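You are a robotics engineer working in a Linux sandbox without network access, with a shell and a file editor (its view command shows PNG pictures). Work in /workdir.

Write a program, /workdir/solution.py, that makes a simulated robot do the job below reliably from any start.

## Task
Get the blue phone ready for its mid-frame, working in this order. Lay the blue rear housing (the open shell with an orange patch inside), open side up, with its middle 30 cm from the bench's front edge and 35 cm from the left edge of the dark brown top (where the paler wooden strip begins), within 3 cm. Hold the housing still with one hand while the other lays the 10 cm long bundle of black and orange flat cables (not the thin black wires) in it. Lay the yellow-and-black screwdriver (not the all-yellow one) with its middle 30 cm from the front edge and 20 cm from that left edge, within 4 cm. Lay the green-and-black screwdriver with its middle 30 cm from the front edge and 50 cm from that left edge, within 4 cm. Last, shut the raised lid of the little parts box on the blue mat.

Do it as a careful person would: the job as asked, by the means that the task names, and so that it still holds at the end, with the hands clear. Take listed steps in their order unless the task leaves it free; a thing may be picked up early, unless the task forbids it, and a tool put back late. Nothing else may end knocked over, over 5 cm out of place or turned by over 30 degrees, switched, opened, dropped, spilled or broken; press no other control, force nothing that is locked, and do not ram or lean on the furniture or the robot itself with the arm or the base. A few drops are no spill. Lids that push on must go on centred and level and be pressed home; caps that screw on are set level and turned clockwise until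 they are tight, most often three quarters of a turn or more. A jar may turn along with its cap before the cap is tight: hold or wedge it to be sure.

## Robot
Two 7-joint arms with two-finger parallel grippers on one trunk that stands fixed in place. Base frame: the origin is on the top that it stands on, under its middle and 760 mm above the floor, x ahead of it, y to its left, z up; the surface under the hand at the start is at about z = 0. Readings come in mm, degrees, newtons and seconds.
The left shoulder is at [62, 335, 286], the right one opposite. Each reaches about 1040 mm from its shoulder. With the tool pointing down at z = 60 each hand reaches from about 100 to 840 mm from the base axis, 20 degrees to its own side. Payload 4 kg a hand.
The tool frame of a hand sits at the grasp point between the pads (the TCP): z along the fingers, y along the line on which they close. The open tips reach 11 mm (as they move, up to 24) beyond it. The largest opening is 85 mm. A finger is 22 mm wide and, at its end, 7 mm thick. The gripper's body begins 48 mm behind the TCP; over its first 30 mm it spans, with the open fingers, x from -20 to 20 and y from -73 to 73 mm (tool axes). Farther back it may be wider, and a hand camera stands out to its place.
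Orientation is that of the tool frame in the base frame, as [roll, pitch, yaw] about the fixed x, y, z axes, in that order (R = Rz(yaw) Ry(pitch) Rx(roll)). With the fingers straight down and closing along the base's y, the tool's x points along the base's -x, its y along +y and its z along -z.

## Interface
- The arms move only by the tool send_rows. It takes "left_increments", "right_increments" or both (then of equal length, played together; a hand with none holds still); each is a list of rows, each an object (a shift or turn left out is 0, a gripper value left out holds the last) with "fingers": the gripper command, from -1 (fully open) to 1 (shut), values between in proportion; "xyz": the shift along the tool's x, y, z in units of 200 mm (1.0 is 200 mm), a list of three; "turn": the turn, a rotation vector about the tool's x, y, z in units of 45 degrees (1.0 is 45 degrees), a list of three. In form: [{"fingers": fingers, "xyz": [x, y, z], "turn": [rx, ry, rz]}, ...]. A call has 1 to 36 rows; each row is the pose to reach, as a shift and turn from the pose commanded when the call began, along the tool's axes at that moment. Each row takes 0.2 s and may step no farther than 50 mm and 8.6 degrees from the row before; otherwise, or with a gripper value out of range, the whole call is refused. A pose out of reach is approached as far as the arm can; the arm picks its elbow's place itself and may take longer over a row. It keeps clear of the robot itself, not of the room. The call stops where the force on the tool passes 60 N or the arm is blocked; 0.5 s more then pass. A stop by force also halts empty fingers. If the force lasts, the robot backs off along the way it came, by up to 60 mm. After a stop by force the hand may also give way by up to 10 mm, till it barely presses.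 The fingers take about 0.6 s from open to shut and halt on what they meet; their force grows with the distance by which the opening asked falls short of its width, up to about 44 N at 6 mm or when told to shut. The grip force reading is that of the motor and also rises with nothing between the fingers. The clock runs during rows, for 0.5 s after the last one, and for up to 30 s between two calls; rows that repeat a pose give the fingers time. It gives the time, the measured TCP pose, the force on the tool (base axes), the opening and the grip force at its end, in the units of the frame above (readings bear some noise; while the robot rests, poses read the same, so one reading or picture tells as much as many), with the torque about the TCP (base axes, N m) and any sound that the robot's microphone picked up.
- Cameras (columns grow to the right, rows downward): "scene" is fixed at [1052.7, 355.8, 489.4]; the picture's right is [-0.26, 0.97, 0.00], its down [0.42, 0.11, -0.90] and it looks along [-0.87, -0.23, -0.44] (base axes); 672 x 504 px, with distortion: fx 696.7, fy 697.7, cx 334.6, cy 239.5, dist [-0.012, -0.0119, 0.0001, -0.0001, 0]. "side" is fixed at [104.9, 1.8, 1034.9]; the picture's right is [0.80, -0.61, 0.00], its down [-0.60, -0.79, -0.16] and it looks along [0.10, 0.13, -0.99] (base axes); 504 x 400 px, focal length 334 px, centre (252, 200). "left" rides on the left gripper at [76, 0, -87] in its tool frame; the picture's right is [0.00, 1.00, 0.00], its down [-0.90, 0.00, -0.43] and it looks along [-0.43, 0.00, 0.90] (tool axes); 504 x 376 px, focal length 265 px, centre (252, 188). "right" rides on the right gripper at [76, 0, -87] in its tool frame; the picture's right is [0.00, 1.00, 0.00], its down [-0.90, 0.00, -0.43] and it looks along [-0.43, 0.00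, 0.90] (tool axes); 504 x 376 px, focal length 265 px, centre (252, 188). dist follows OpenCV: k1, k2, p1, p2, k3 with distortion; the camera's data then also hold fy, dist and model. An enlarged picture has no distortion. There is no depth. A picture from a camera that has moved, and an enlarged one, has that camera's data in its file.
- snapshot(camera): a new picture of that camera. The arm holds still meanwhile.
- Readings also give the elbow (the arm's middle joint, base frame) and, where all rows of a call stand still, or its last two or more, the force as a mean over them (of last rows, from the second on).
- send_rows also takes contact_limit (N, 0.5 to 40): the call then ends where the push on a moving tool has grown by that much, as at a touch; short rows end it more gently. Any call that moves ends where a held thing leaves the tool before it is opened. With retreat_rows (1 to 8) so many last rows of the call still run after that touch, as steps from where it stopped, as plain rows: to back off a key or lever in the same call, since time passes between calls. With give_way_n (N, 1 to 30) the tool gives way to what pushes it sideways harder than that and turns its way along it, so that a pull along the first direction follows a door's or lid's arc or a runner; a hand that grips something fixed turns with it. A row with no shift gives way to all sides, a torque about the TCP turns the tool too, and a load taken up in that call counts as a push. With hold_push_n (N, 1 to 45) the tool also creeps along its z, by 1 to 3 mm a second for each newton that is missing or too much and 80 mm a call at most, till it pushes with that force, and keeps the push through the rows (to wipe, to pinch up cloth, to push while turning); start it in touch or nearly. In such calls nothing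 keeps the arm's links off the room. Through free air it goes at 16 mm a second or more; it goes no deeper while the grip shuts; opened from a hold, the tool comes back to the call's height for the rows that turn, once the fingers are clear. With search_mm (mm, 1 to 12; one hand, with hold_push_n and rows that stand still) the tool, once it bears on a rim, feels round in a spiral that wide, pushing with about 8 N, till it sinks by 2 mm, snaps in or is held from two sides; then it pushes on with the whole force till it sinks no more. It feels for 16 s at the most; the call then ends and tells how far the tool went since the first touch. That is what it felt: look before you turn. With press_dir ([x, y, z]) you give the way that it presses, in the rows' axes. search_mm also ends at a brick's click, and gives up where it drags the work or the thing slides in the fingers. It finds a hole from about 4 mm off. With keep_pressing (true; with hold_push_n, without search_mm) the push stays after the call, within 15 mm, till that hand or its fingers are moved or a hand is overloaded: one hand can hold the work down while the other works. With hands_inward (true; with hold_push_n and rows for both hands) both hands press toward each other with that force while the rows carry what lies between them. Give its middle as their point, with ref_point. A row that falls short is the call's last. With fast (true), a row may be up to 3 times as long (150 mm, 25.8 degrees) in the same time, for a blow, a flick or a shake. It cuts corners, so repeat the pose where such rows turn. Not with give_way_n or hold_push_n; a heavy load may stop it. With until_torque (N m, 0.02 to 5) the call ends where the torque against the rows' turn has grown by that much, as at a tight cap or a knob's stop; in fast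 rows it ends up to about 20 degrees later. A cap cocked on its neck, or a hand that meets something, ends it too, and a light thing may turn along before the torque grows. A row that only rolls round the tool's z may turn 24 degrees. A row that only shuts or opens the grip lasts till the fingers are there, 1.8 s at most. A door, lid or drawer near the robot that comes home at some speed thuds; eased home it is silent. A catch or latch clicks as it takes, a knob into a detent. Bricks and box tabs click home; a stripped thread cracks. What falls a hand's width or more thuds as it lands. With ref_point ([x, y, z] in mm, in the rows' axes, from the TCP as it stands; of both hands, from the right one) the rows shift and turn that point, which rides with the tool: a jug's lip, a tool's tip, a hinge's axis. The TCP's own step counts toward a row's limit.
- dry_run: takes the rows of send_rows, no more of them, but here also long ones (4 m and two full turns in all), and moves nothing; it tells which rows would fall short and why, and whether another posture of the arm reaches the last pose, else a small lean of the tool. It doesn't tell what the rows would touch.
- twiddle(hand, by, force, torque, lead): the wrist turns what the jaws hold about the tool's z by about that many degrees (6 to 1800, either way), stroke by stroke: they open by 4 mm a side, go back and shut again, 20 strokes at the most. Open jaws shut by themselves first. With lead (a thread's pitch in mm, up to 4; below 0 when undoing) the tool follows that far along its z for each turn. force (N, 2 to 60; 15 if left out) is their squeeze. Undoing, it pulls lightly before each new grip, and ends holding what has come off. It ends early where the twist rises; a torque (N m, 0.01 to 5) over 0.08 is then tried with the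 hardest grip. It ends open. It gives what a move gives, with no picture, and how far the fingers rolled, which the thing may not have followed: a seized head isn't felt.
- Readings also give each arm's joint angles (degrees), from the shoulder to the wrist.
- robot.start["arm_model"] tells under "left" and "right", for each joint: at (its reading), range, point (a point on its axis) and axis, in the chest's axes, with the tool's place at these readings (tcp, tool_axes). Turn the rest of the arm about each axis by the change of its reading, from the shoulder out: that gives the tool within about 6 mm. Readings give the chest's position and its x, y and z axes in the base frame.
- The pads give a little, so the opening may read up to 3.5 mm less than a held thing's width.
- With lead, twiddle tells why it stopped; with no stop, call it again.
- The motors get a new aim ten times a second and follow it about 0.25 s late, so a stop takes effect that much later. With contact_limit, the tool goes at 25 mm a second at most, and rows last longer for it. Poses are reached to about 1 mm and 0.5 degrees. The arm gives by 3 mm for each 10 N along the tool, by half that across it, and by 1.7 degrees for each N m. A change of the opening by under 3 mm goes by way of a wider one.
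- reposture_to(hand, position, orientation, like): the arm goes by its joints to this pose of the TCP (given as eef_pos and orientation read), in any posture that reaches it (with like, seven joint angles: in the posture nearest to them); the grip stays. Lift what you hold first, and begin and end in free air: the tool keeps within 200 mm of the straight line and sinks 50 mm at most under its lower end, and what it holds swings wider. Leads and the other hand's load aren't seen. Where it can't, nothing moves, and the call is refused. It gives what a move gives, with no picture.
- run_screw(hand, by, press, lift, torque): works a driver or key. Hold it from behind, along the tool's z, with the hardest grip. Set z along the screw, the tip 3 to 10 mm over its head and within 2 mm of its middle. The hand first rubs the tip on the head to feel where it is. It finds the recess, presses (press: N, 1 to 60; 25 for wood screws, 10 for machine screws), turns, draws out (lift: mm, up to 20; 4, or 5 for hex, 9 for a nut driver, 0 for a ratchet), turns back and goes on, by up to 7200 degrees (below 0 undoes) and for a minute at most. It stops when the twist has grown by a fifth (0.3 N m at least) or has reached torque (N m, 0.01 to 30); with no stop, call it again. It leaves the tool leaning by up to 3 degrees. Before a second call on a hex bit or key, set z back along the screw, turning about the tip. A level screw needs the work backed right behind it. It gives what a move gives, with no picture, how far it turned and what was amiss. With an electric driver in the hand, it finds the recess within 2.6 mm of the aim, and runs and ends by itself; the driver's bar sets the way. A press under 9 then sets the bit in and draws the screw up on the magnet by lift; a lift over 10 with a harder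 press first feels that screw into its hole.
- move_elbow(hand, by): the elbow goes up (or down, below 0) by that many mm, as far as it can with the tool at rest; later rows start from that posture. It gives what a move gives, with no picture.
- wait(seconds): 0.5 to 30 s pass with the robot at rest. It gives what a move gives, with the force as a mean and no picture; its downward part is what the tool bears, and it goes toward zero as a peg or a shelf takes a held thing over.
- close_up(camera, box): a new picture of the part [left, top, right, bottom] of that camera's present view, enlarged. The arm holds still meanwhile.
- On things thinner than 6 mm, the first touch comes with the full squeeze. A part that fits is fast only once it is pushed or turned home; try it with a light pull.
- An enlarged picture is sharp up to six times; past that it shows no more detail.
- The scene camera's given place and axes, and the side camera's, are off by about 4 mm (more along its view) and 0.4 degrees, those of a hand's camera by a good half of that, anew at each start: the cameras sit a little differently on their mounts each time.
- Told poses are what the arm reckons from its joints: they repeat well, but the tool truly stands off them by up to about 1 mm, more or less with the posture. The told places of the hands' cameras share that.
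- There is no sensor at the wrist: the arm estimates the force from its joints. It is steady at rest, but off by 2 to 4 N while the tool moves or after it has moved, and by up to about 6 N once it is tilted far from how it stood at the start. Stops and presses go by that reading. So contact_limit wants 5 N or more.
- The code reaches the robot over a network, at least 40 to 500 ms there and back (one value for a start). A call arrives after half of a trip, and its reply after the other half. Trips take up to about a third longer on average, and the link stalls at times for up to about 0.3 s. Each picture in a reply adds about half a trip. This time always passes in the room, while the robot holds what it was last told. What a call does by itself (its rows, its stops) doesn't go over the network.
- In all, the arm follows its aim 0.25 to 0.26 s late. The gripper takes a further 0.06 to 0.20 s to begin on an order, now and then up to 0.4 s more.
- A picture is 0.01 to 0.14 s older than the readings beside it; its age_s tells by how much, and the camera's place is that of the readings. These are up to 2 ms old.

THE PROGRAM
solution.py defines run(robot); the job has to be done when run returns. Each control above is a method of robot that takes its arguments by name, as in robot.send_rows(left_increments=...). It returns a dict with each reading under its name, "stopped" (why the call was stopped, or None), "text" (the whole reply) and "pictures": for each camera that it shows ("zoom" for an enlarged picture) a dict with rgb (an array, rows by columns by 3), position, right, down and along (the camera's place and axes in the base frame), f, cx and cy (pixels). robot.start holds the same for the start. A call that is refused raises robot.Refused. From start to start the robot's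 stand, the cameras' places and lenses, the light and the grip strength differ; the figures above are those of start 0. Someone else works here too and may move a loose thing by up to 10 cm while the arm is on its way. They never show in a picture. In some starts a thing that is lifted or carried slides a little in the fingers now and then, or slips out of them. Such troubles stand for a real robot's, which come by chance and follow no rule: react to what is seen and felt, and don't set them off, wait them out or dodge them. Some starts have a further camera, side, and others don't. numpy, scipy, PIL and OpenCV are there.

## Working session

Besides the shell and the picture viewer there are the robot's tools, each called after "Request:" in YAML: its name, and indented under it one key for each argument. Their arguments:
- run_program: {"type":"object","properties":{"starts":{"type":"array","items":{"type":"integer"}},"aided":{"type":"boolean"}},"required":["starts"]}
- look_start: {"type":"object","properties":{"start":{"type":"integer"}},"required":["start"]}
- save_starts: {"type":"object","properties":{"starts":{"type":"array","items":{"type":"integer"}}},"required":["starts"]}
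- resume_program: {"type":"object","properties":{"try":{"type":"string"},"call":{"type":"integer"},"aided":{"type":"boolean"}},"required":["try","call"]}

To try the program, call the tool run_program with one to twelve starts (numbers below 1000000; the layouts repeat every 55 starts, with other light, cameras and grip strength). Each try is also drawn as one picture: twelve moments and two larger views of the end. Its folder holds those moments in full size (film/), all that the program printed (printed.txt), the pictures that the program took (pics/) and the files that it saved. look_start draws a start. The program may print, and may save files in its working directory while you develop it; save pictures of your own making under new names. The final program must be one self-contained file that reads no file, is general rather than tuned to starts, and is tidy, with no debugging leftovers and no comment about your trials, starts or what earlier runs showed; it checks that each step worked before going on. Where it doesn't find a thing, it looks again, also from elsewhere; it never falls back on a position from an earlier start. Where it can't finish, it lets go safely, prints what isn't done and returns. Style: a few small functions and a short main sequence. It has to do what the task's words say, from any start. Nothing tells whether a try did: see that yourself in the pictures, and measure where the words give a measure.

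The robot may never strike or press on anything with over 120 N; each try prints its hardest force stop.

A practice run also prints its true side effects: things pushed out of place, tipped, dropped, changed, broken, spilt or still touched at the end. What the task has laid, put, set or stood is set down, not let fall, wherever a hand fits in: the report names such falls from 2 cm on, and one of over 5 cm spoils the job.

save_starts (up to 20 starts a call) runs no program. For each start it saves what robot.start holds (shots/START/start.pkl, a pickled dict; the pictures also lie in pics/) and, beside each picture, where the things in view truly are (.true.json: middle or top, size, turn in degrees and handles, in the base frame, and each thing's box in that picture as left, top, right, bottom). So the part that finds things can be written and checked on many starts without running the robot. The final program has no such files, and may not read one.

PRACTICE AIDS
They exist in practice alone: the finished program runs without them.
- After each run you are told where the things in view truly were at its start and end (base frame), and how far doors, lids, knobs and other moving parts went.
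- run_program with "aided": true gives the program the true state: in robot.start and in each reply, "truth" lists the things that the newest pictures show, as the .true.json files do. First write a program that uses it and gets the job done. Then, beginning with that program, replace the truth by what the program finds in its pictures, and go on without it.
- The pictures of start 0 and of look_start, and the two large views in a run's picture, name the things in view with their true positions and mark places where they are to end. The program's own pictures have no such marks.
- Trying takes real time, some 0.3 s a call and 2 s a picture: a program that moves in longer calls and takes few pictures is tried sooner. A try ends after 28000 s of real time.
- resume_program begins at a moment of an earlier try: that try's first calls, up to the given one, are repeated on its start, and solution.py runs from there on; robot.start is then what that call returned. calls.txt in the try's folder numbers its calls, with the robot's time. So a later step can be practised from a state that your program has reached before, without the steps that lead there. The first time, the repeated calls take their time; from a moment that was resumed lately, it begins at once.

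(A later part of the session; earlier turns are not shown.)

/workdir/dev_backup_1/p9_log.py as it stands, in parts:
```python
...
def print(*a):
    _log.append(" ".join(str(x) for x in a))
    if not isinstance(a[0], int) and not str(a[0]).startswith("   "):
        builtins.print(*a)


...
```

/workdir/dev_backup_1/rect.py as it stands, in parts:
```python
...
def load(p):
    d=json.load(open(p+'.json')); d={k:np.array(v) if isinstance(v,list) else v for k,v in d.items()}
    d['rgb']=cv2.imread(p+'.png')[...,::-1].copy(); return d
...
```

View /workdir/v/ends.png

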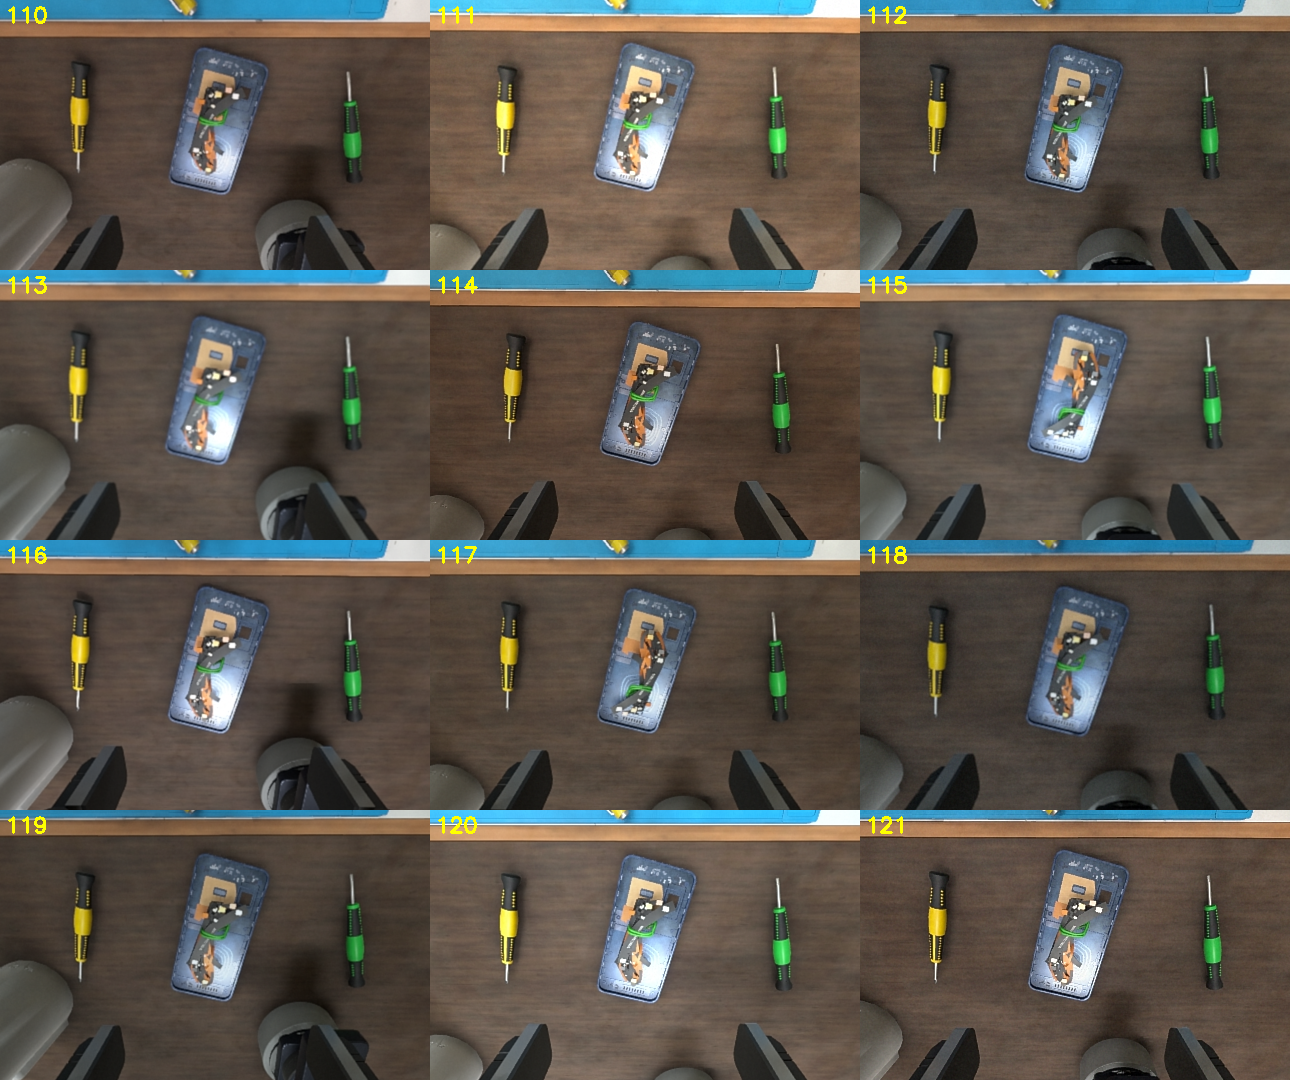

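Request:
run_program:
  starts: [1234,5678,20461,47003,88888,135790,314159,500021,777001,999983]

```text
start 1234: the program ran to its end; ended at 320 s after 140 calls; force stops 0; side effects: none; picture: runs/023_start1234/film.png
truly, at the start (base frame, mm): blue rear housing middle [376.0, 240.0, 10.0], turned 48.0 degrees; repair bench top [244.0, -233.0, 0.0], turned -90.0 degrees; flex cable bundle middle [568.0, 172.0, 12.0], turned 93.0 degrees; yellow precision screwdriver middle [421.0, 115.0, 10.0], turned -156.0 degrees; green precision screwdriver middle [425.0, 71.0, 10.0], turned -6.0 degrees; left mat lid middle [619.0, 35.0, 29.0], turned to 142.0 degrees (shut 0.0, open 142.0); earpiece speaker middle [567.0, 418.0, 33.0], turned -19.0 degrees; small shield can middle [549.0, 423.0, 28.0], turned -78.0 degrees; earpiece speaker middle [565.0, 420.0, 29.0], turned -29.0 degrees; rusty vibration motor middle [546.0, 434.0, 30.0], turned -163.0 degrees; small shield can middle [539.0, 446.0, 28.0], turned -48.0 degrees; small shield can middle [551.0, 449.0, 28.0], turned -24.0 degrees; solder wire spool middle [575.0, 380.0, 14.0], turned -138.0 degrees; round speaker magnet middle [552.0, 435.0, 14.0], turned -88.0 degrees; syringe cap middle [528.0, 350.0, 12.0], turned -90.0 degrees; burnt flux tin middle [559.0, 329.0, 12.0], turned -90.0 degrees
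truly, at the end (base frame, mm): blue rear housing middle [194.0, 65.0, 4.0], turned -15.0 degrees; repair bench top [244.0, -233.0, 0.0], turned -90.0 degrees; flex cable bundle middle [182.0, 68.0, 8.0], turned -18.0 degrees; yellow precision screwdriver middle [201.0, 208.0, 8.0], turned 165.0 degrees; green precision screwdriver middle [195.0, -88.0, 8.0], turned 15.0 degrees; left mat lid middle [569.0, 34.0, 12.0], turned to -0.0 degrees (shut 0.0, open 142.0); dark rubber block middle [303.0, 602.0, 119.0], turned -89.0 degrees; black wallet middle [272.0, 555.0, 122.0], turned -86.0 degrees; long tweezers middle [324.0, 682.0, 116.0], turned -94.0 degrees; glue carton middle [306.0, 555.0, 67.0], turned -88.0 degrees; swab carton middle [309.0, 597.0, 67.0], turned -95.0 degrees; yellow basket middle [302.0, 607.0, 65.0], turned -92.0 degrees; opened black phone middle [418.0, 557.0, 26.0], turned 8.0 degrees; black back cover middle [422.0, 553.0, 20.0], turned 3.0 degrees; pink and blue toothbrush middle [415.0, 458.0, 13.0], turned 3.0 degrees; black phone chassis middle [419.0, 659.0, 33.0], turned 7.0 degrees
truly, parts that move: left mat lid turns from 0 (shut) to 142 (open) degrees: 142 at the start, -0.1 to 142 on the way, -0 at the end; middle mat lid turns from 0 (shut) to 142 (open) degrees: -0 at the start, -0 to -0 on the way, -0 at the end
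The job is done.

start 5678: the program ran to its end; ended at 326 s after 141 calls; force stops 0; side effects: none; picture: runs/023_start5678/film.png
truly, at the start (base frame, mm): blue rear housing middle [426.0, 240.0, 10.0], turned 48.0 degrees; repair bench top [294.0, -232.0, 0.0], turned -90.0 degrees; flex cable bundle middle [618.0, 172.0, 12.0], turned 93.0 degrees; yellow precision screwdriver middle [471.0, 115.0, 10.0], turned -156.0 degrees; green precision screwdriver middle [475.0, 71.0, 10.0], turned -6.0 degrees; left mat lid middle [669.0, 35.0, 29.0], turned to 142.0 degrees (shut 0.0, open 142.0); alcohol spray bottle trigger middle [610.0, -264.0, 180.0], turned to -0.0 degrees (shut 0.0, open 20.0); beige rag middle [499.0, -76.0, 10.0], its own corners [[413.0, -41.0, 3.0], [449.0, -153.0, 2.0], [574.0, -105.0, 6.0], [552.0, -3.0, 8.0]], 73% lying open; green lens cloth middle [549.0, -36.0, 4.0], its own corners [[520.0, -3.0, 3.0], [528.0, -72.0, 4.0], [530.0, -77.0, 5.0], [519.0, -8.0, 4.0]], 56% lying open; right mat lid middle [619.0, -56.0, 12.0], turned to -0.0 degrees (shut 0.0, open 142.0); pink SIM tray middle [582.0, -29.0, 3.0], turned -95.0 degrees; dark grey phone middle [470.0, -16.0, 9.0], turned 13.0 degrees; red camera cover middle [571.0, -200.0, 1.0], turned -90.0 degrees; middle mat lid middle [619.0, -11.0, 12.0], turned to -0.0 degrees (shut 0.0, open 142.0); earpiece speaker middle [616.0, 418.0, 33.0], turned -19.0 degrees; small shield can middle [599.0, 423.0, 28.0], turned -78.0 degrees
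truly, at the end (base frame, mm): blue rear housing middle [245.0, 60.0, 4.0], turned -15.0 degrees; repair bench top [294.0, -232.0, 0.0], turned -90.0 degrees; flex cable bundle middle [241.0, 61.0, 8.0], turned -18.0 degrees; yellow precision screwdriver middle [249.0, 206.0, 8.0], turned 165.0 degrees; green precision screwdriver middle [245.0, -87.0, 8.0], turned 15.0 degrees; left mat lid middle [619.0, 35.0, 12.0], turned to -0.0 degrees (shut 0.0, open 142.0); black wallet middle [322.0, 555.0, 122.0], turned -86.0 degrees; long tweezers middle [374.0, 682.0, 116.0], turned -94.0 degrees; glue carton middle [356.0, 555.0, 67.0], turned -88.0 degrees; yellow basket middle [352.0, 607.0, 65.0], turned -92.0 degrees; opened black phone middle [468.0, 557.0, 26.0], turned 9.0 degrees; black back cover middle [472.0, 553.0, 20.0], turned 3.0 degrees; pink and blue toothbrush middle [465.0, 458.0, 13.0], turned 3.0 degrees; black phone chassis middle [469.0, 659.0, 33.0], turned 7.0 degrees; red opened phone middle [285.0, -280.0, 4.0], turned -90.0 degrees; yellow chip holder middle [361.0, 399.0, 4.0], turned 96.0 degrees
truly, parts that move: left mat lid turns from 0 (shut) to 142 (open) degrees: 142 at the start, -0.1 to 142 on the way, -0 at the end; alcohol spray bottle trigger turns from 0 (shut) to 20 (open) degrees: -0 at the start, -0 to -0 on the way, -0 at the end; right mat lid turns from 0 (shut) to 142 (open) degrees: -0 at the start, -0 to -0 on the way, -0 at the end; middle mat lid turns from 0 (shut) to 142 (open) degrees: -0 at the start, -0 to -0 on the way, -0 at the end
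The job is done.

start 20461: the program ran to its end; ended at 321 s after 154 calls; force stops 0; side effects: none; picture: runs/023_start20461/film.png
truly, at the start (base frame, mm): blue rear housing middle [426.0, 240.0, 10.0], turned 48.0 degrees; repair bench top [294.0, -233.0, 0.0], turned -90.0 degrees; flex cable bundle middle [618.0, 172.0, 12.0], turned 93.0 degrees; yellow precision screwdriver middle [471.0, 115.0, 10.0], turned -156.0 degrees; green precision screwdriver middle [475.0, 71.0, 10.0], turned -6.0 degrees; left mat lid middle [669.0, 35.0, 29.0], turned to 142.0 degrees (shut 0.0, open 142.0); beige rag middle [498.0, -76.0, 10.0], its own corners [[413.0, -41.0, 3.0], [449.0, -153.0, 2.0], [574.0, -105.0, 6.0], [552.0, -3.0, 8.0]], 73% lying open; black wallet middle [322.0, 555.0, 122.0], turned -86.0 degrees; dark grey phone middle [470.0, -16.0, 9.0], turned 13.0 degrees; teal main board middle [462.0, 390.0, 12.0], turned 0.0 degrees; pink and blue toothbrush middle [465.0, 457.0, 13.0], turned 2.0 degrees; magnifying glass middle [471.0, 428.0, 6.0], turned 177.0 degrees; dark rubber block middle [353.0, 602.0, 119.0], turned -89.0 degrees; small shield can middle [589.0, 446.0, 28.0], turned -48.0 degrees; green circuit board middle [443.0, 390.0, 6.0], turned 20.0 degrees; copper-shielded board middle [457.0, 368.0, 6.0], turned 10.0 degrees
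truly, at the end (base frame, mm): blue rear housing middle [234.0, 64.0, 4.0], turned -15.0 degrees; repair bench top [294.0, -233.0, 0.0], turned -90.0 degrees; flex cable bundle middle [229.0, 65.0, 8.0], turned -18.0 degrees; yellow precision screwdriver middle [245.0, 207.0, 8.0], turned 165.0 degrees; green precision screwdriver middle [242.0, -86.0, 8.0], turned 14.0 degrees; left mat lid middle [619.0, 34.0, 12.0], turned to -0.0 degrees (shut 0.0, open 142.0); black wallet middle [322.0, 555.0, 122.0], turned -86.0 degrees; dark rubber block middle [353.0, 602.0, 119.0], turned -89.0 degrees; long tweezers middle [374.0, 682.0, 116.0], turned -94.0 degrees; glue carton middle [356.0, 555.0, 67.0], turned -88.0 degrees; swab carton middle [359.0, 597.0, 67.0], turned -95.0 degrees; yellow basket middle [352.0, 607.0, 65.0], turned -92.0 degrees; amber tape roll middle [328.0, 556.0, 48.0], turned -90.0 degrees; opened black phone middle [468.0, 557.0, 26.0], turned 8.0 degrees; black back cover middle [472.0, 553.0, 20.0], turned 3.0 degrees; blue pry tool middle [334.0, 631.0, 27.0], turned -92.0 degrees
truly, parts that move: left mat lid turns from 0 (shut) to 142 (open) degrees: 142 at the start, -0.1 to 142 on the way, -0 at the end; middle mat lid turns from 0 (shut) to 142 (open) degrees: -0 at the start, -0 to -0 on the way, -0 at the end
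Trouble: stopped in row 4 (right hand): the held thing left the tool; the commanded pose is now the measured one
The job is done.

start 47003: the program ran to its end; ended at 297 s after 140 calls; force stops 0; side effects: none; picture: runs/023_start47003/film.png
truly, at the start (base frame, mm): blue rear housing middle [376.0, 240.0, 10.0], turned 48.0 degrees; repair bench top [244.0, -233.0, 0.0], turned -90.0 degrees; flex cable bundle middle [568.0, 172.0, 12.0], turned 93.0 degrees; yellow precision screwdriver middle [421.0, 115.0, 10.0], turned -156.0 degrees; green precision screwdriver middle [425.0, 71.0, 10.0], turned -6.0 degrees; left mat lid middle [619.0, 35.0, 29.0], turned to 142.0 degrees (shut 0.0, open 142.0); right mat lid middle [569.0, -56.0, 12.0], turned to -0.0 degrees (shut 0.0, open 142.0); middle mat lid middle [569.0, -11.0, 12.0], turned to -0.0 degrees (shut 0.0, open 142.0); pink SIM tray middle [532.0, -29.0, 3.0], turned -95.0 degrees; green lens cloth middle [499.0, -36.0, 4.0], its own corners [[470.0, -3.0, 3.0], [478.0, -72.0, 4.0], [480.0, -77.0, 5.0], [469.0, -8.0, 4.0]], 56% lying open; beige rag middle [448.0, -76.0, 10.0], its own corners [[363.0, -41.0, 3.0], [399.0, -153.0, 2.0], [524.0, -105.0, 6.0], [502.0, -3.0, 8.0]], 73% lying open; red camera cover middle [521.0, -200.0, 1.0], turned -90.0 degrees; large camera module middle [569.0, 24.0, 4.0], turned -87.0 degrees; large camera module middle [555.0, 24.0, 4.0], turned -95.0 degrees; large camera module middle [584.0, 24.0, 4.0], turned -94.0 degrees; large ringer speaker middle [563.0, 34.0, 8.0], turned -35.0 degrees
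truly, at the end (base frame, mm): blue rear housing middle [185.0, 58.0, 4.0], turned -14.0 degrees; repair bench top [244.0, -233.0, 0.0], turned -90.0 degrees; flex cable bundle middle [183.0, 62.0, 8.0], turned -18.0 degrees; yellow precision screwdriver middle [189.0, 203.0, 8.0], turned 164.0 degrees; green precision screwdriver middle [189.0, -92.0, 8.0], turned 15.0 degrees; left mat lid middle [569.0, 34.0, 12.0], turned to -0.0 degrees (shut 0.0, open 142.0); dark rubber block middle [303.0, 602.0, 119.0], turned -89.0 degrees; black wallet middle [272.0, 555.0, 122.0], turned -86.0 degrees; glue carton middle [306.0, 555.0, 67.0], turned -88.0 degrees; swab carton middle [309.0, 597.0, 67.0], turned -95.0 degrees; yellow basket middle [302.0, 607.0, 65.0], turned -92.0 degrees; amber tape roll middle [278.0, 556.0, 48.0], turned -90.0 degrees; opened black phone middle [418.0, 557.0, 26.0], turned 8.0 degrees; black back cover middle [422.0, 553.0, 20.0], turned 3.0 degrees; pink and blue toothbrush middle [415.0, 458.0, 13.0], turned 3.0 degrees; black phone chassis middle [419.0, 659.0, 33.0], turned 7.0 degrees
truly, parts that move: left mat lid turns from 0 (shut) to 142 (open) degrees: 142 at the start, -0.1 to 142 on the way, -0 at the end; right mat lid turns from 0 (shut) to 142 (open) degrees: -0 at the start, -0 to -0 on the way, -0 at the end; middle mat lid turns from 0 (shut) to 142 (open) degrees: -0 at the start, -0 to -0 on the way, -0 at the end
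The job is done.

start 88888: the program ran to its end; ended at 288 s after 134 calls; force stops 0; side effects: none; picture: runs/023_start88888/film.png
truly, at the start (base frame, mm): blue rear housing middle [376.0, 240.0, 10.0], turned 48.0 degrees; repair bench top [244.0, -233.0, 0.0], turned -90.0 degrees; flex cable bundle middle [568.0, 172.0, 12.0], turned 93.0 degrees; yellow precision screwdriver middle [421.0, 115.0, 10.0], turned -156.0 degrees; green precision screwdriver middle [425.0, 71.0, 10.0], turned -6.0 degrees; left mat lid middle [619.0, 35.0, 29.0], turned to 142.0 degrees (shut 0.0, open 142.0); alcohol spray bottle trigger middle [560.0, -264.0, 180.0], turned to -0.0 degrees (shut 0.0, open 20.0); flux syringe middle [479.0, 341.0, 12.0], turned -88.0 degrees; short blue charging board middle [474.0, 276.0, 4.0], turned 121.0 degrees; grey SIM reader board middle [488.0, 288.0, 5.0], turned -39.0 degrees; brown flex board middle [480.0, 312.0, 4.0], turned 60.0 degrees; long blue charging board middle [499.0, 289.0, 5.0], turned 95.0 degrees; tiny green sensor board middle [490.0, 298.0, 3.0], turned 104.0 degrees; long green charging board middle [512.0, 281.0, 7.0], turned 102.0 degrees; green antenna board middle [485.0, 263.0, 3.0], turned 6.0 degrees; olive circuit board middle [404.0, 325.0, 4.0], turned 18.0 degrees
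truly, at the end (base frame, mm): blue rear housing middle [192.0, 60.0, 4.0], turned -14.0 degrees; repair bench top [244.0, -233.0, 0.0], turned -90.0 degrees; flex cable bundle middle [185.0, 61.0, 8.0], turned -18.0 degrees; yellow precision screwdriver middle [197.0, 206.0, 8.0], turned 164.0 degrees; green precision screwdriver middle [193.0, -90.0, 8.0], turned 15.0 degrees; left mat lid middle [569.0, 35.0, 12.0], turned to -0.0 degrees (shut 0.0, open 142.0); dark rubber block middle [303.0, 602.0, 119.0], turned -89.0 degrees; black wallet middle [272.0, 555.0, 122.0], turned -86.0 degrees; long tweezers middle [324.0, 682.0, 116.0], turned -94.0 degrees; glue carton middle [306.0, 555.0, 67.0], turned -88.0 degrees; yellow basket middle [302.0, 607.0, 65.0], turned -92.0 degrees; amber tape roll middle [278.0, 556.0, 48.0], turned -90.0 degrees; opened black phone middle [418.0, 557.0, 26.0], turned 8.0 degrees; black back cover middle [422.0, 553.0, 20.0], turned 3.0 degrees; pink and blue toothbrush middle [415.0, 458.0, 13.0], turned 3.0 degrees; black phone chassis middle [419.0, 659.0, 33.0], turned 7.0 degrees
truly, parts that move: left mat lid turns from 0 (shut) to 142 (open) degrees: 142 at the start, -0.1 to 142 on the way, -0 at the end; alcohol spray bottle trigger turns from 0 (shut) to 20 (open) degrees: -0 at the start, -0 to -0 on the way, -0 at the end; middle mat lid turns from 0 (shut) to 142 (open) degrees: -0 at the start, -0 to -0 on the way, -0 at the end
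The job is done.

start 135790: the program ran to its end; ended at 311 s after 143 calls; force stops 0; side effects: none; picture: runs/023_start135790/film.png
truly, at the start (base frame, mm): blue rear housing middle [376.0, 240.0, 10.0], turned 48.0 degrees; repair bench top [244.0, -233.0, 0.0], turned -90.0 degrees; flex cable bundle middle [568.0, 172.0, 12.0], turned 93.0 degrees; yellow precision screwdriver middle [421.0, 115.0, 10.0], turned -156.0 degrees; green precision screwdriver middle [425.0, 71.0, 10.0], turned -6.0 degrees; left mat lid middle [619.0, 35.0, 29.0], turned to 142.0 degrees (shut 0.0, open 142.0); beige rag middle [448.0, -76.0, 10.0], its own corners [[363.0, -41.0, 3.0], [399.0, -153.0, 2.0], [524.0, -105.0, 6.0], [502.0, -3.0, 8.0]], 73% lying open; dark grey phone middle [420.0, -16.0, 9.0], turned 13.0 degrees; green lens cloth middle [499.0, -36.0, 4.0], its own corners [[470.0, -3.0, 3.0], [478.0, -72.0, 4.0], [480.0, -77.0, 5.0], [469.0, -8.0, 4.0]], 56% lying open; small rubber boot middle [506.0, 21.0, 3.0], turned 93.0 degrees; long black SIM tray middle [482.0, 34.0, 3.0], turned -45.0 degrees; pink SIM tray middle [532.0, -29.0, 3.0], turned -95.0 degrees; flux syringe middle [479.0, 341.0, 12.0], turned -88.0 degrees; black sensor piece middle [460.0, 48.0, 3.0], turned 36.0 degrees; small steel clip middle [469.0, 57.0, 4.0], turned 133.0 degrees; short blue charging board middle [474.0, 276.0, 4.0], turned 121.0 degrees
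truly, at the end (base frame, mm): blue rear housing middle [188.0, 60.0, 4.0], turned -15.0 degrees; repair bench top [244.0, -233.0, 0.0], turned -90.0 degrees; flex cable bundle middle [181.0, 62.0, 8.0], turned -19.0 degrees; yellow precision screwdriver middle [188.0, 206.0, 8.0], turned 165.0 degrees; green precision screwdriver middle [190.0, -92.0, 8.0], turned 15.0 degrees; left mat lid middle [569.0, 34.0, 12.0], turned to -0.0 degrees (shut 0.0, open 142.0); dark rubber block middle [303.0, 602.0, 119.0], turned -89.0 degrees; black wallet middle [272.0, 555.0, 122.0], turned -86.0 degrees; long tweezers middle [324.0, 682.0, 116.0], turned -94.0 degrees; glue carton middle [306.0, 555.0, 67.0], turned -88.0 degrees; swab carton middle [309.0, 597.0, 67.0], turned -95.0 degrees; yellow basket middle [302.0, 607.0, 65.0], turned -92.0 degrees; amber tape roll middle [278.0, 556.0, 48.0], turned -90.0 degrees; opened black phone middle [418.0, 557.0, 26.0], turned 8.0 degrees; black back cover middle [422.0, 553.0, 20.0], turned 3.0 degrees; pink and blue toothbrush middle [415.0, 458.0, 13.0], turned 3.0 degrees
truly, parts that move: left mat lid turns from 0 (shut) to 142 (open) degrees: 142 at the start, -0.1 to 142 on the way, -0 at the end; middle mat lid turns from 0 (shut) to 142 (open) degrees: -0 at the start, -0 to -0 on the way, -0 at the end; alcohol spray bottle trigger turns from 0 (shut) to 20 (open) degrees: -0 at the start, -0 to -0 on the way, -0 at the end
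The job is done.

start 314159: the program ran to its end; ended at 300 s after 136 calls; force stops 0; side effects: none; picture: runs/023_start314159/film.png
truly, at the start (base frame, mm): blue rear housing middle [376.0, 240.0, 10.0], turned 48.0 degrees; repair bench top [244.0, -233.0, 0.0], turned -90.0 degrees; flex cable bundle middle [568.0, 172.0, 12.0], turned 93.0 degrees; yellow precision screwdriver middle [421.0, 115.0, 10.0], turned -156.0 degrees; green precision screwdriver middle [425.0, 71.0, 10.0], turned -6.0 degrees; left mat lid middle [619.0, 35.0, 29.0], turned to 142.0 degrees (shut 0.0, open 142.0); alcohol spray bottle trigger middle [560.0, -264.0, 180.0], turned to -0.0 degrees (shut 0.0, open 20.0); earpiece speaker middle [567.0, 418.0, 33.0], turned -19.0 degrees; small shield can middle [539.0, 446.0, 28.0], turned -48.0 degrees; rusty vibration motor middle [546.0, 434.0, 30.0], turned -163.0 degrees; small shield can middle [549.0, 423.0, 28.0], turned -78.0 degrees; small shield can middle [551.0, 449.0, 28.0], turned -24.0 degrees; earpiece speaker middle [565.0, 420.0, 29.0], turned -29.0 degrees; round speaker magnet middle [552.0, 435.0, 14.0], turned -88.0 degrees; brown wick carton middle [485.0, 387.0, 7.0], turned 14.0 degrees; solder wire spool middle [575.0, 380.0, 14.0], turned -138.0 degrees
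truly, at the end (base frame, mm): blue rear housing middle [188.0, 60.0, 4.0], turned -15.0 degrees; repair bench top [244.0, -233.0, 0.0], turned -90.0 degrees; flex cable bundle middle [185.0, 60.0, 8.0], turned -18.0 degrees; yellow precision screwdriver middle [190.0, 205.0, 8.0], turned 165.0 degrees; green precision screwdriver middle [188.0, -89.0, 8.0], turned 15.0 degrees; left mat lid middle [569.0, 35.0, 12.0], turned to -0.0 degrees (shut 0.0, open 142.0); yellow basket middle [302.0, 607.0, 65.0], turned -92.0 degrees; opened black phone middle [418.0, 557.0, 26.0], turned 8.0 degrees; black back cover middle [422.0, 553.0, 20.0], turned 3.0 degrees; pink and blue toothbrush middle [415.0, 458.0, 13.0], turned 3.0 degrees; alcohol spray bottle trigger middle [560.0, -264.0, 180.0], turned to -0.0 degrees (shut 0.0, open 20.0); gold back cover middle [380.0, -195.0, 3.0], turned -4.0 degrees; hot plate power button middle [393.0, -302.0, 31.0], slid to -0.0 (shut 0.0, open 2.0); magnifying glass middle [421.0, 428.0, 6.0], turned 177.0 degrees; red opened phone middle [235.0, -280.0, 4.0], turned -90.0 degrees; teal main board middle [412.0, 390.0, 12.0], turned 0.0 degrees
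truly, parts that move: left mat lid turns from 0 (shut) to 142 (open) degrees: 142 at the start, -0.1 to 142 on the way, -0 at the end; alcohol spray bottle trigger turns from 0 (shut) to 20 (open) degrees: -0 at the start, -0 to -0 on the way, -0 at the end; middle mat lid turns from 0 (shut) to 142 (open) degrees: -0 at the start, -0 to -0 on the way, -0 at the end; hot plate power button slides from 0 (shut) to 2 (open) mm: -0 at the start, -0 to -0 on the way, -0 at the end
The job is done.

start 500021: the program ran to its end; ended at 288 s after 136 calls; force stops 0; side effects: none; picture: runs/023_start500021/film.png
truly, at the start (base frame, mm): blue rear housing middle [376.0, 240.0, 10.0], turned 48.0 degrees; repair bench top [244.0, -233.0, 0.0], turned -90.0 degrees; flex cable bundle middle [568.0, 172.0, 12.0], turned 93.0 degrees; yellow precision screwdriver middle [421.0, 115.0, 10.0], turned -156.0 degrees; green precision screwdriver middle [425.0, 71.0, 10.0], turned -6.0 degrees; left mat lid middle [619.0, 35.0, 29.0], turned to 142.0 degrees (shut 0.0, open 142.0); right mat lid middle [569.0, -56.0, 12.0], turned to -0.0 degrees (shut 0.0, open 142.0); small shield can middle [539.0, 446.0, 28.0], turned -48.0 degrees; small shield can middle [549.0, 423.0, 28.0], turned -78.0 degrees; rusty vibration motor middle [546.0, 434.0, 30.0], turned -163.0 degrees; green lens cloth middle [499.0, -36.0, 4.0], its own corners [[470.0, -3.0, 3.0], [478.0, -72.0, 4.0], [480.0, -77.0, 5.0], [469.0, -8.0, 4.0]], 56% lying open; middle mat lid middle [569.0, -11.0, 12.0], turned to -0.0 degrees (shut 0.0, open 142.0); pink SIM tray middle [532.0, -29.0, 3.0], turned -95.0 degrees; earpiece speaker middle [567.0, 418.0, 33.0], turned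 -19.0 degrees; small shield can middle [551.0, 449.0, 28.0], turned -24.0 degrees; beige rag middle [448.0, -76.0, 10.0], its own corners [[363.0, -41.0, 3.0], [399.0, -153.0, 2.0], [524.0, -105.0, 6.0], [502.0, -3.0, 8.0]], 73% lying open
truly, at the end (base frame, mm): blue rear housing middle [194.0, 63.0, 4.0], turned -16.0 degrees; repair bench top [244.0, -233.0, 0.0], turned -90.0 degrees; flex cable bundle middle [186.0, 65.0, 8.0], turned -18.0 degrees; yellow precision screwdriver middle [197.0, 210.0, 8.0], turned 166.0 degrees; green precision screwdriver middle [194.0, -85.0, 8.0], turned 15.0 degrees; left mat lid middle [569.0, 35.0, 12.0], turned to -0.0 degrees (shut 0.0, open 142.0); dark rubber block middle [303.0, 602.0, 119.0], turned -89.0 degrees; black wallet middle [272.0, 555.0, 122.0], turned -86.0 degrees; long tweezers middle [324.0, 682.0, 116.0], turned -94.0 degrees; glue carton middle [306.0, 555.0, 67.0], turned -88.0 degrees; swab carton middle [309.0, 597.0, 67.0], turned -95.0 degrees; yellow basket middle [302.0, 607.0, 65.0], turned -92.0 degrees; opened black phone middle [418.0, 557.0, 26.0], turned 8.0 degrees; black back cover middle [422.0, 553.0, 20.0], turned 3.0 degrees; pink and blue toothbrush middle [415.0, 458.0, 13.0], turned 3.0 degrees; gutted phone frame middle [423.0, 650.0, 27.0], turned 9.0 degrees
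truly, parts that move: left mat lid turns from 0 (shut) to 142 (open) degrees: 142 at the start, -0.1 to 142 on the way, -0 at the end; right mat lid turns from 0 (shut) to 142 (open) degrees: -0 at the start, -0 to -0 on the way, -0 at the end; middle mat lid turns from 0 (shut) to 142 (open) degrees: -0 at the start, -0 to -0 on the way, -0 at the end
The job is done.

start 777001: the program ran to its end; ended at 322 s after 140 calls; force stops 0; side effects: none; picture: runs/023_start777001/film.png
truly, at the start (base frame, mm): blue rear housing middle [376.0, 240.0, 10.0], turned 48.0 degrees; repair bench top [244.0, -233.0, 0.0], turned -90.0 degrees; flex cable bundle middle [568.0, 172.0, 12.0], turned 93.0 degrees; yellow precision screwdriver middle [421.0, 115.0, 10.0], turned -156.0 degrees; green precision screwdriver middle [425.0, 71.0, 10.0], turned -6.0 degrees; left mat lid middle [619.0, 35.0, 29.0], turned to 142.0 degrees (shut 0.0, open 142.0); dark grey phone middle [420.0, -16.0, 9.0], turned 13.0 degrees; beige rag middle [448.0, -76.0, 10.0], its own corners [[363.0, -41.0, 3.0], [399.0, -153.0, 2.0], [524.0, -105.0, 6.0], [502.0, -3.0, 8.0]], 73% lying open; green lens cloth middle [499.0, -36.0, 4.0], its own corners [[470.0, -3.0, 3.0], [478.0, -72.0, 4.0], [480.0, -77.0, 5.0], [469.0, -8.0, 4.0]], 56% lying open; long black SIM tray middle [482.0, 34.0, 3.0], turned -45.0 degrees; pink SIM tray middle [532.0, -29.0, 3.0], turned -95.0 degrees; black sensor piece middle [460.0, 48.0, 3.0], turned 36.0 degrees; small steel clip middle [469.0, 57.0, 4.0], turned 133.0 degrees; earpiece speaker middle [567.0, 418.0, 33.0], turned -19.0 degrees; thin grey flex strip middle [420.0, 50.0, 3.0], turned -16.0 degrees; small shield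 can middle [549.0, 423.0, 28.0], turned -78.0 degrees
truly, at the end (base frame, mm): blue rear housing middle [196.0, 59.0, 4.0], turned -15.0 degrees; repair bench top [244.0, -233.0, 0.0], turned -90.0 degrees; flex cable bundle middle [183.0, 63.0, 8.0], turned -17.0 degrees; yellow precision screwdriver middle [200.0, 206.0, 8.0], turned 165.0 degrees; green precision screwdriver middle [197.0, -92.0, 8.0], turned 15.0 degrees; left mat lid middle [569.0, 34.0, 12.0], turned to -0.0 degrees (shut 0.0, open 142.0); black wallet middle [272.0, 555.0, 122.0], turned -86.0 degrees; dark rubber block middle [303.0, 602.0, 119.0], turned -89.0 degrees; long tweezers middle [324.0, 682.0, 116.0], turned -94.0 degrees; glue carton middle [306.0, 555.0, 67.0], turned -88.0 degrees; swab carton middle [309.0, 597.0, 67.0], turned -95.0 degrees; yellow basket middle [302.0, 607.0, 65.0], turned -92.0 degrees; opened black phone middle [418.0, 557.0, 26.0], turned 8.0 degrees; black back cover middle [422.0, 553.0, 20.0], turned 3.0 degrees; pink and blue toothbrush middle [415.0, 458.0, 13.0], turned 3.0 degrees; black phone chassis middle [419.0, 659.0, 33.0], turned 7.0 degrees
truly, parts that move: left mat lid turns from 0 (shut) to 142 (open) degrees: 142 at the start, -0.1 to 142 on the way, -0 at the end; middle mat lid turns from 0 (shut) to 142 (open) degrees: -0 at the start, -0 to -0 on the way, -0 at the end; right mat lid turns from 0 (shut) to 142 (open) degrees: -0 at the start, -0 to -0 on the way, -0 at the end; alcohol spray bottle trigger turns from 0 (shut) to 20 (open) degrees: -0 at the start, -0 to -0 on the way, -0 at the end
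The job is done.

start 999983: the program ran to its end; ended at 292 s after 138 calls; force stops 0; side effects: none; picture: runs/023_start999983/film.png
truly, at the start (base frame, mm): blue rear housing middle [376.0, 240.0, 10.0], turned 48.0 degrees; repair bench top [244.0, -233.0, 0.0], turned -90.0 degrees; flex cable bundle middle [568.0, 172.0, 12.0], turned 93.0 degrees; yellow precision screwdriver middle [421.0, 115.0, 10.0], turned -156.0 degrees; green precision screwdriver middle [425.0, 71.0, 10.0], turned -6.0 degrees; left mat lid middle [619.0, 35.0, 29.0], turned to 142.0 degrees (shut 0.0, open 142.0); beige rag middle [448.0, -76.0, 10.0], its own corners [[363.0, -41.0, 3.0], [399.0, -153.0, 2.0], [524.0, -105.0, 6.0], [502.0, -3.0, 8.0]], 73% lying open; dark grey phone middle [420.0, -16.0, 9.0], turned 13.0 degrees; green lens cloth middle [499.0, -36.0, 4.0], its own corners [[470.0, -3.0, 3.0], [478.0, -72.0, 4.0], [480.0, -77.0, 5.0], [469.0, -8.0, 4.0]], 56% lying open; pink SIM tray middle [532.0, -29.0, 3.0], turned -95.0 degrees; long black SIM tray middle [482.0, 34.0, 3.0], turned -45.0 degrees; black sensor piece middle [460.0, 48.0, 3.0], turned 36.0 degrees; small steel clip middle [469.0, 57.0, 4.0], turned 133.0 degrees; right mat lid middle [569.0, -56.0, 12.0], turned to -0.0 degrees (shut 0.0, open 142.0); thin grey flex strip middle [420.0, 50.0, 3.0], turned -16.0 degrees; middle mat lid middle [569.0, -11.0, 12.0], turned to -0.0 degrees (shut 0.0, open 142.0)
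truly, at the end (base frame, mm): blue rear housing middle [192.0, 63.0, 4.0], turned -15.0 degrees; repair bench top [244.0, -233.0, 0.0], turned -90.0 degrees; flex cable bundle middle [184.0, 64.0, 8.0], turned -20.0 degrees; yellow precision screwdriver middle [197.0, 208.0, 8.0], turned 165.0 degrees; green precision screwdriver middle [193.0, -86.0, 8.0], turned 14.0 degrees; left mat lid middle [569.0, 34.0, 12.0], turned to -0.0 degrees (shut 0.0, open 142.0); dark rubber block middle [303.0, 602.0, 119.0], turned -89.0 degrees; black wallet middle [272.0, 555.0, 122.0], turned -86.0 degrees; long tweezers middle [324.0, 682.0, 116.0], turned -94.0 degrees; glue carton middle [306.0, 555.0, 67.0], turned -88.0 degrees; swab carton middle [309.0, 597.0, 67.0], turned -95.0 degrees; yellow basket middle [302.0, 607.0, 65.0], turned -92.0 degrees; amber tape roll middle [278.0, 556.0, 48.0], turned -90.0 degrees; opened black phone middle [418.0, 557.0, 26.0], turned 8.0 degrees; black back cover middle [422.0, 553.0, 20.0], turned 3.0 degrees; pink and blue toothbrush middle [415.0, 458.0, 13.0], turned 3.0 degrees
truly, parts that move: left mat lid turns from 0 (shut) to 142 (open) degrees: 142 at the start, -0.1 to 142 on the way, -0 at the end; right mat lid turns from 0 (shut) to 142 (open) degrees: -0 at the start, -0 to -0 on the way, -0 at the end; middle mat lid turns from 0 (shut) to 142 (open) degrees: -0 at the start, -0 to -0 on the way, -0 at the end
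The job is done.
```

```bash
cd /workdir && md5sum solution.py dev/solution_v1.py && python3 - <<'E'
import glob,json,cv2,numpy as np
end=[]
for d in sorted(glob.glob('runs/023_start*')):
    im=cv2.imread(sorted(glob.glob(d+'/pics/*_right.png'))[-1])[30:240,80:430]
    im=cv2.resize(im,None,fx=.75,fy=.75); cv2.putText(im,d.split('start')[1],(5,150),0,.5,(0,255,255),1); end.append(im)
cv2.imwrite('v/ends2.png',np.vstack([np.hstack(end[:5]),np.hstack(end[5:])]))
d='runs/023_start20461'
print([(f.split('/')[-1][:-4], np.round(json.load(open(f[:-4]+'.json'))['position']).astype(int).tolist()) for f in sorted(glob.glob(d+'/pics/*_right.png'))])
cv2.imwrite('v/f20461.png',cv2.imread(d+'/film.png')[:600])
E
```

```text
10baa9cc044dacfa377dcdf270ccaf8c  solution.py
10baa9cc044dacfa377dcdf270ccaf8c  dev/solution_v1.py
[('000_right', [377, -80, 371]), ('012_right', [365, -132, 387]), ('016_right', [255, -139, 377]), ('024_right', [495, 191, 317]), ('026_right', [454, 276, 195]), ('029_right', [455, 274, 135]), ('043_right', [499, 215, 255]), ('046_right', [451, 277, 197]), ('048_right', [462, 286, 136]), ('061_right', [321, 62, 286]), ('085_right', [309, 44, 202]), ('087_right', [317, 43, 156]), ('111_right', [321, 63, 286]), ('113_right', [495, 191, 315]), ('115_right', [552, 155, 196]), ('118_right', [550, 153, 147]), ('131_right', [320, 63, 286]), ('134_right', [495, 192, 316]), ('136_right', [537, 68, 196]), ('139_right', [534, 69, 148]), ('152_right', [321, 64, 286]), ('186_right', [321, 64, 286])]
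```

View /workdir/v/ends2.png

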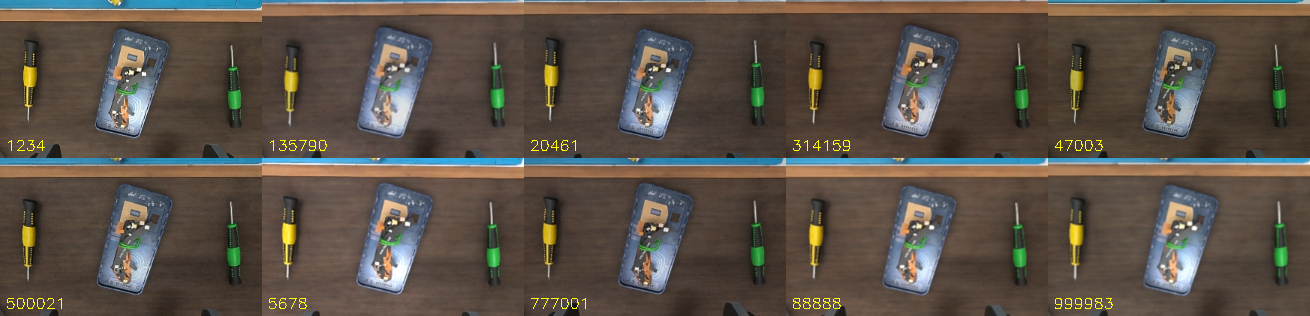

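View /workdir/v/f20461.png

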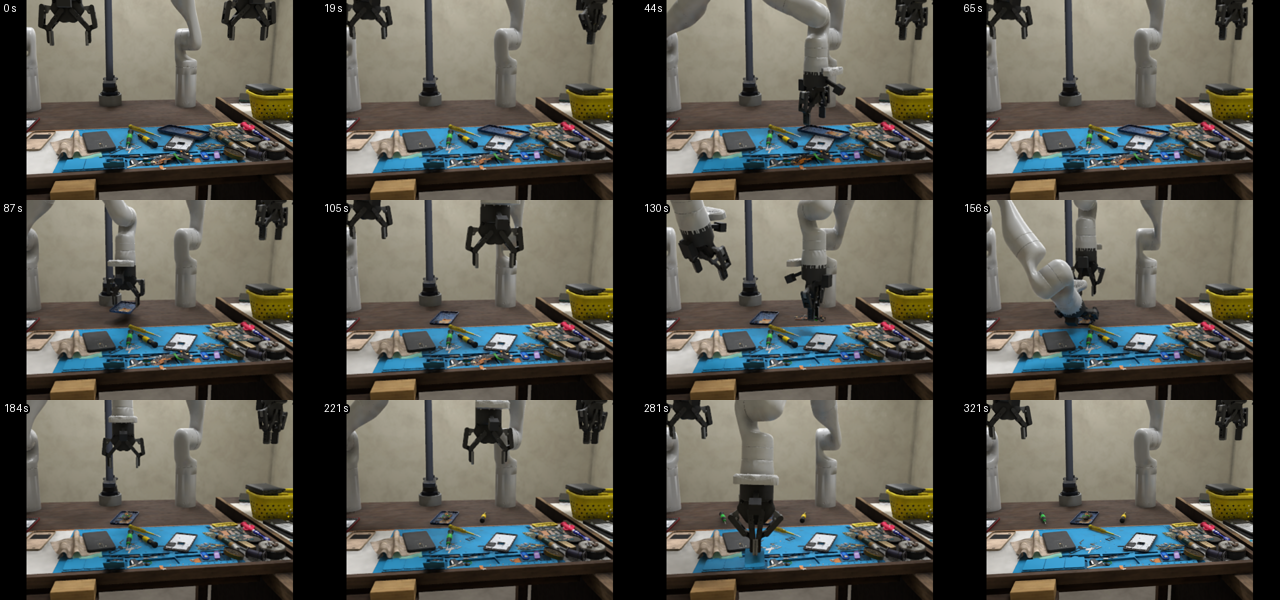

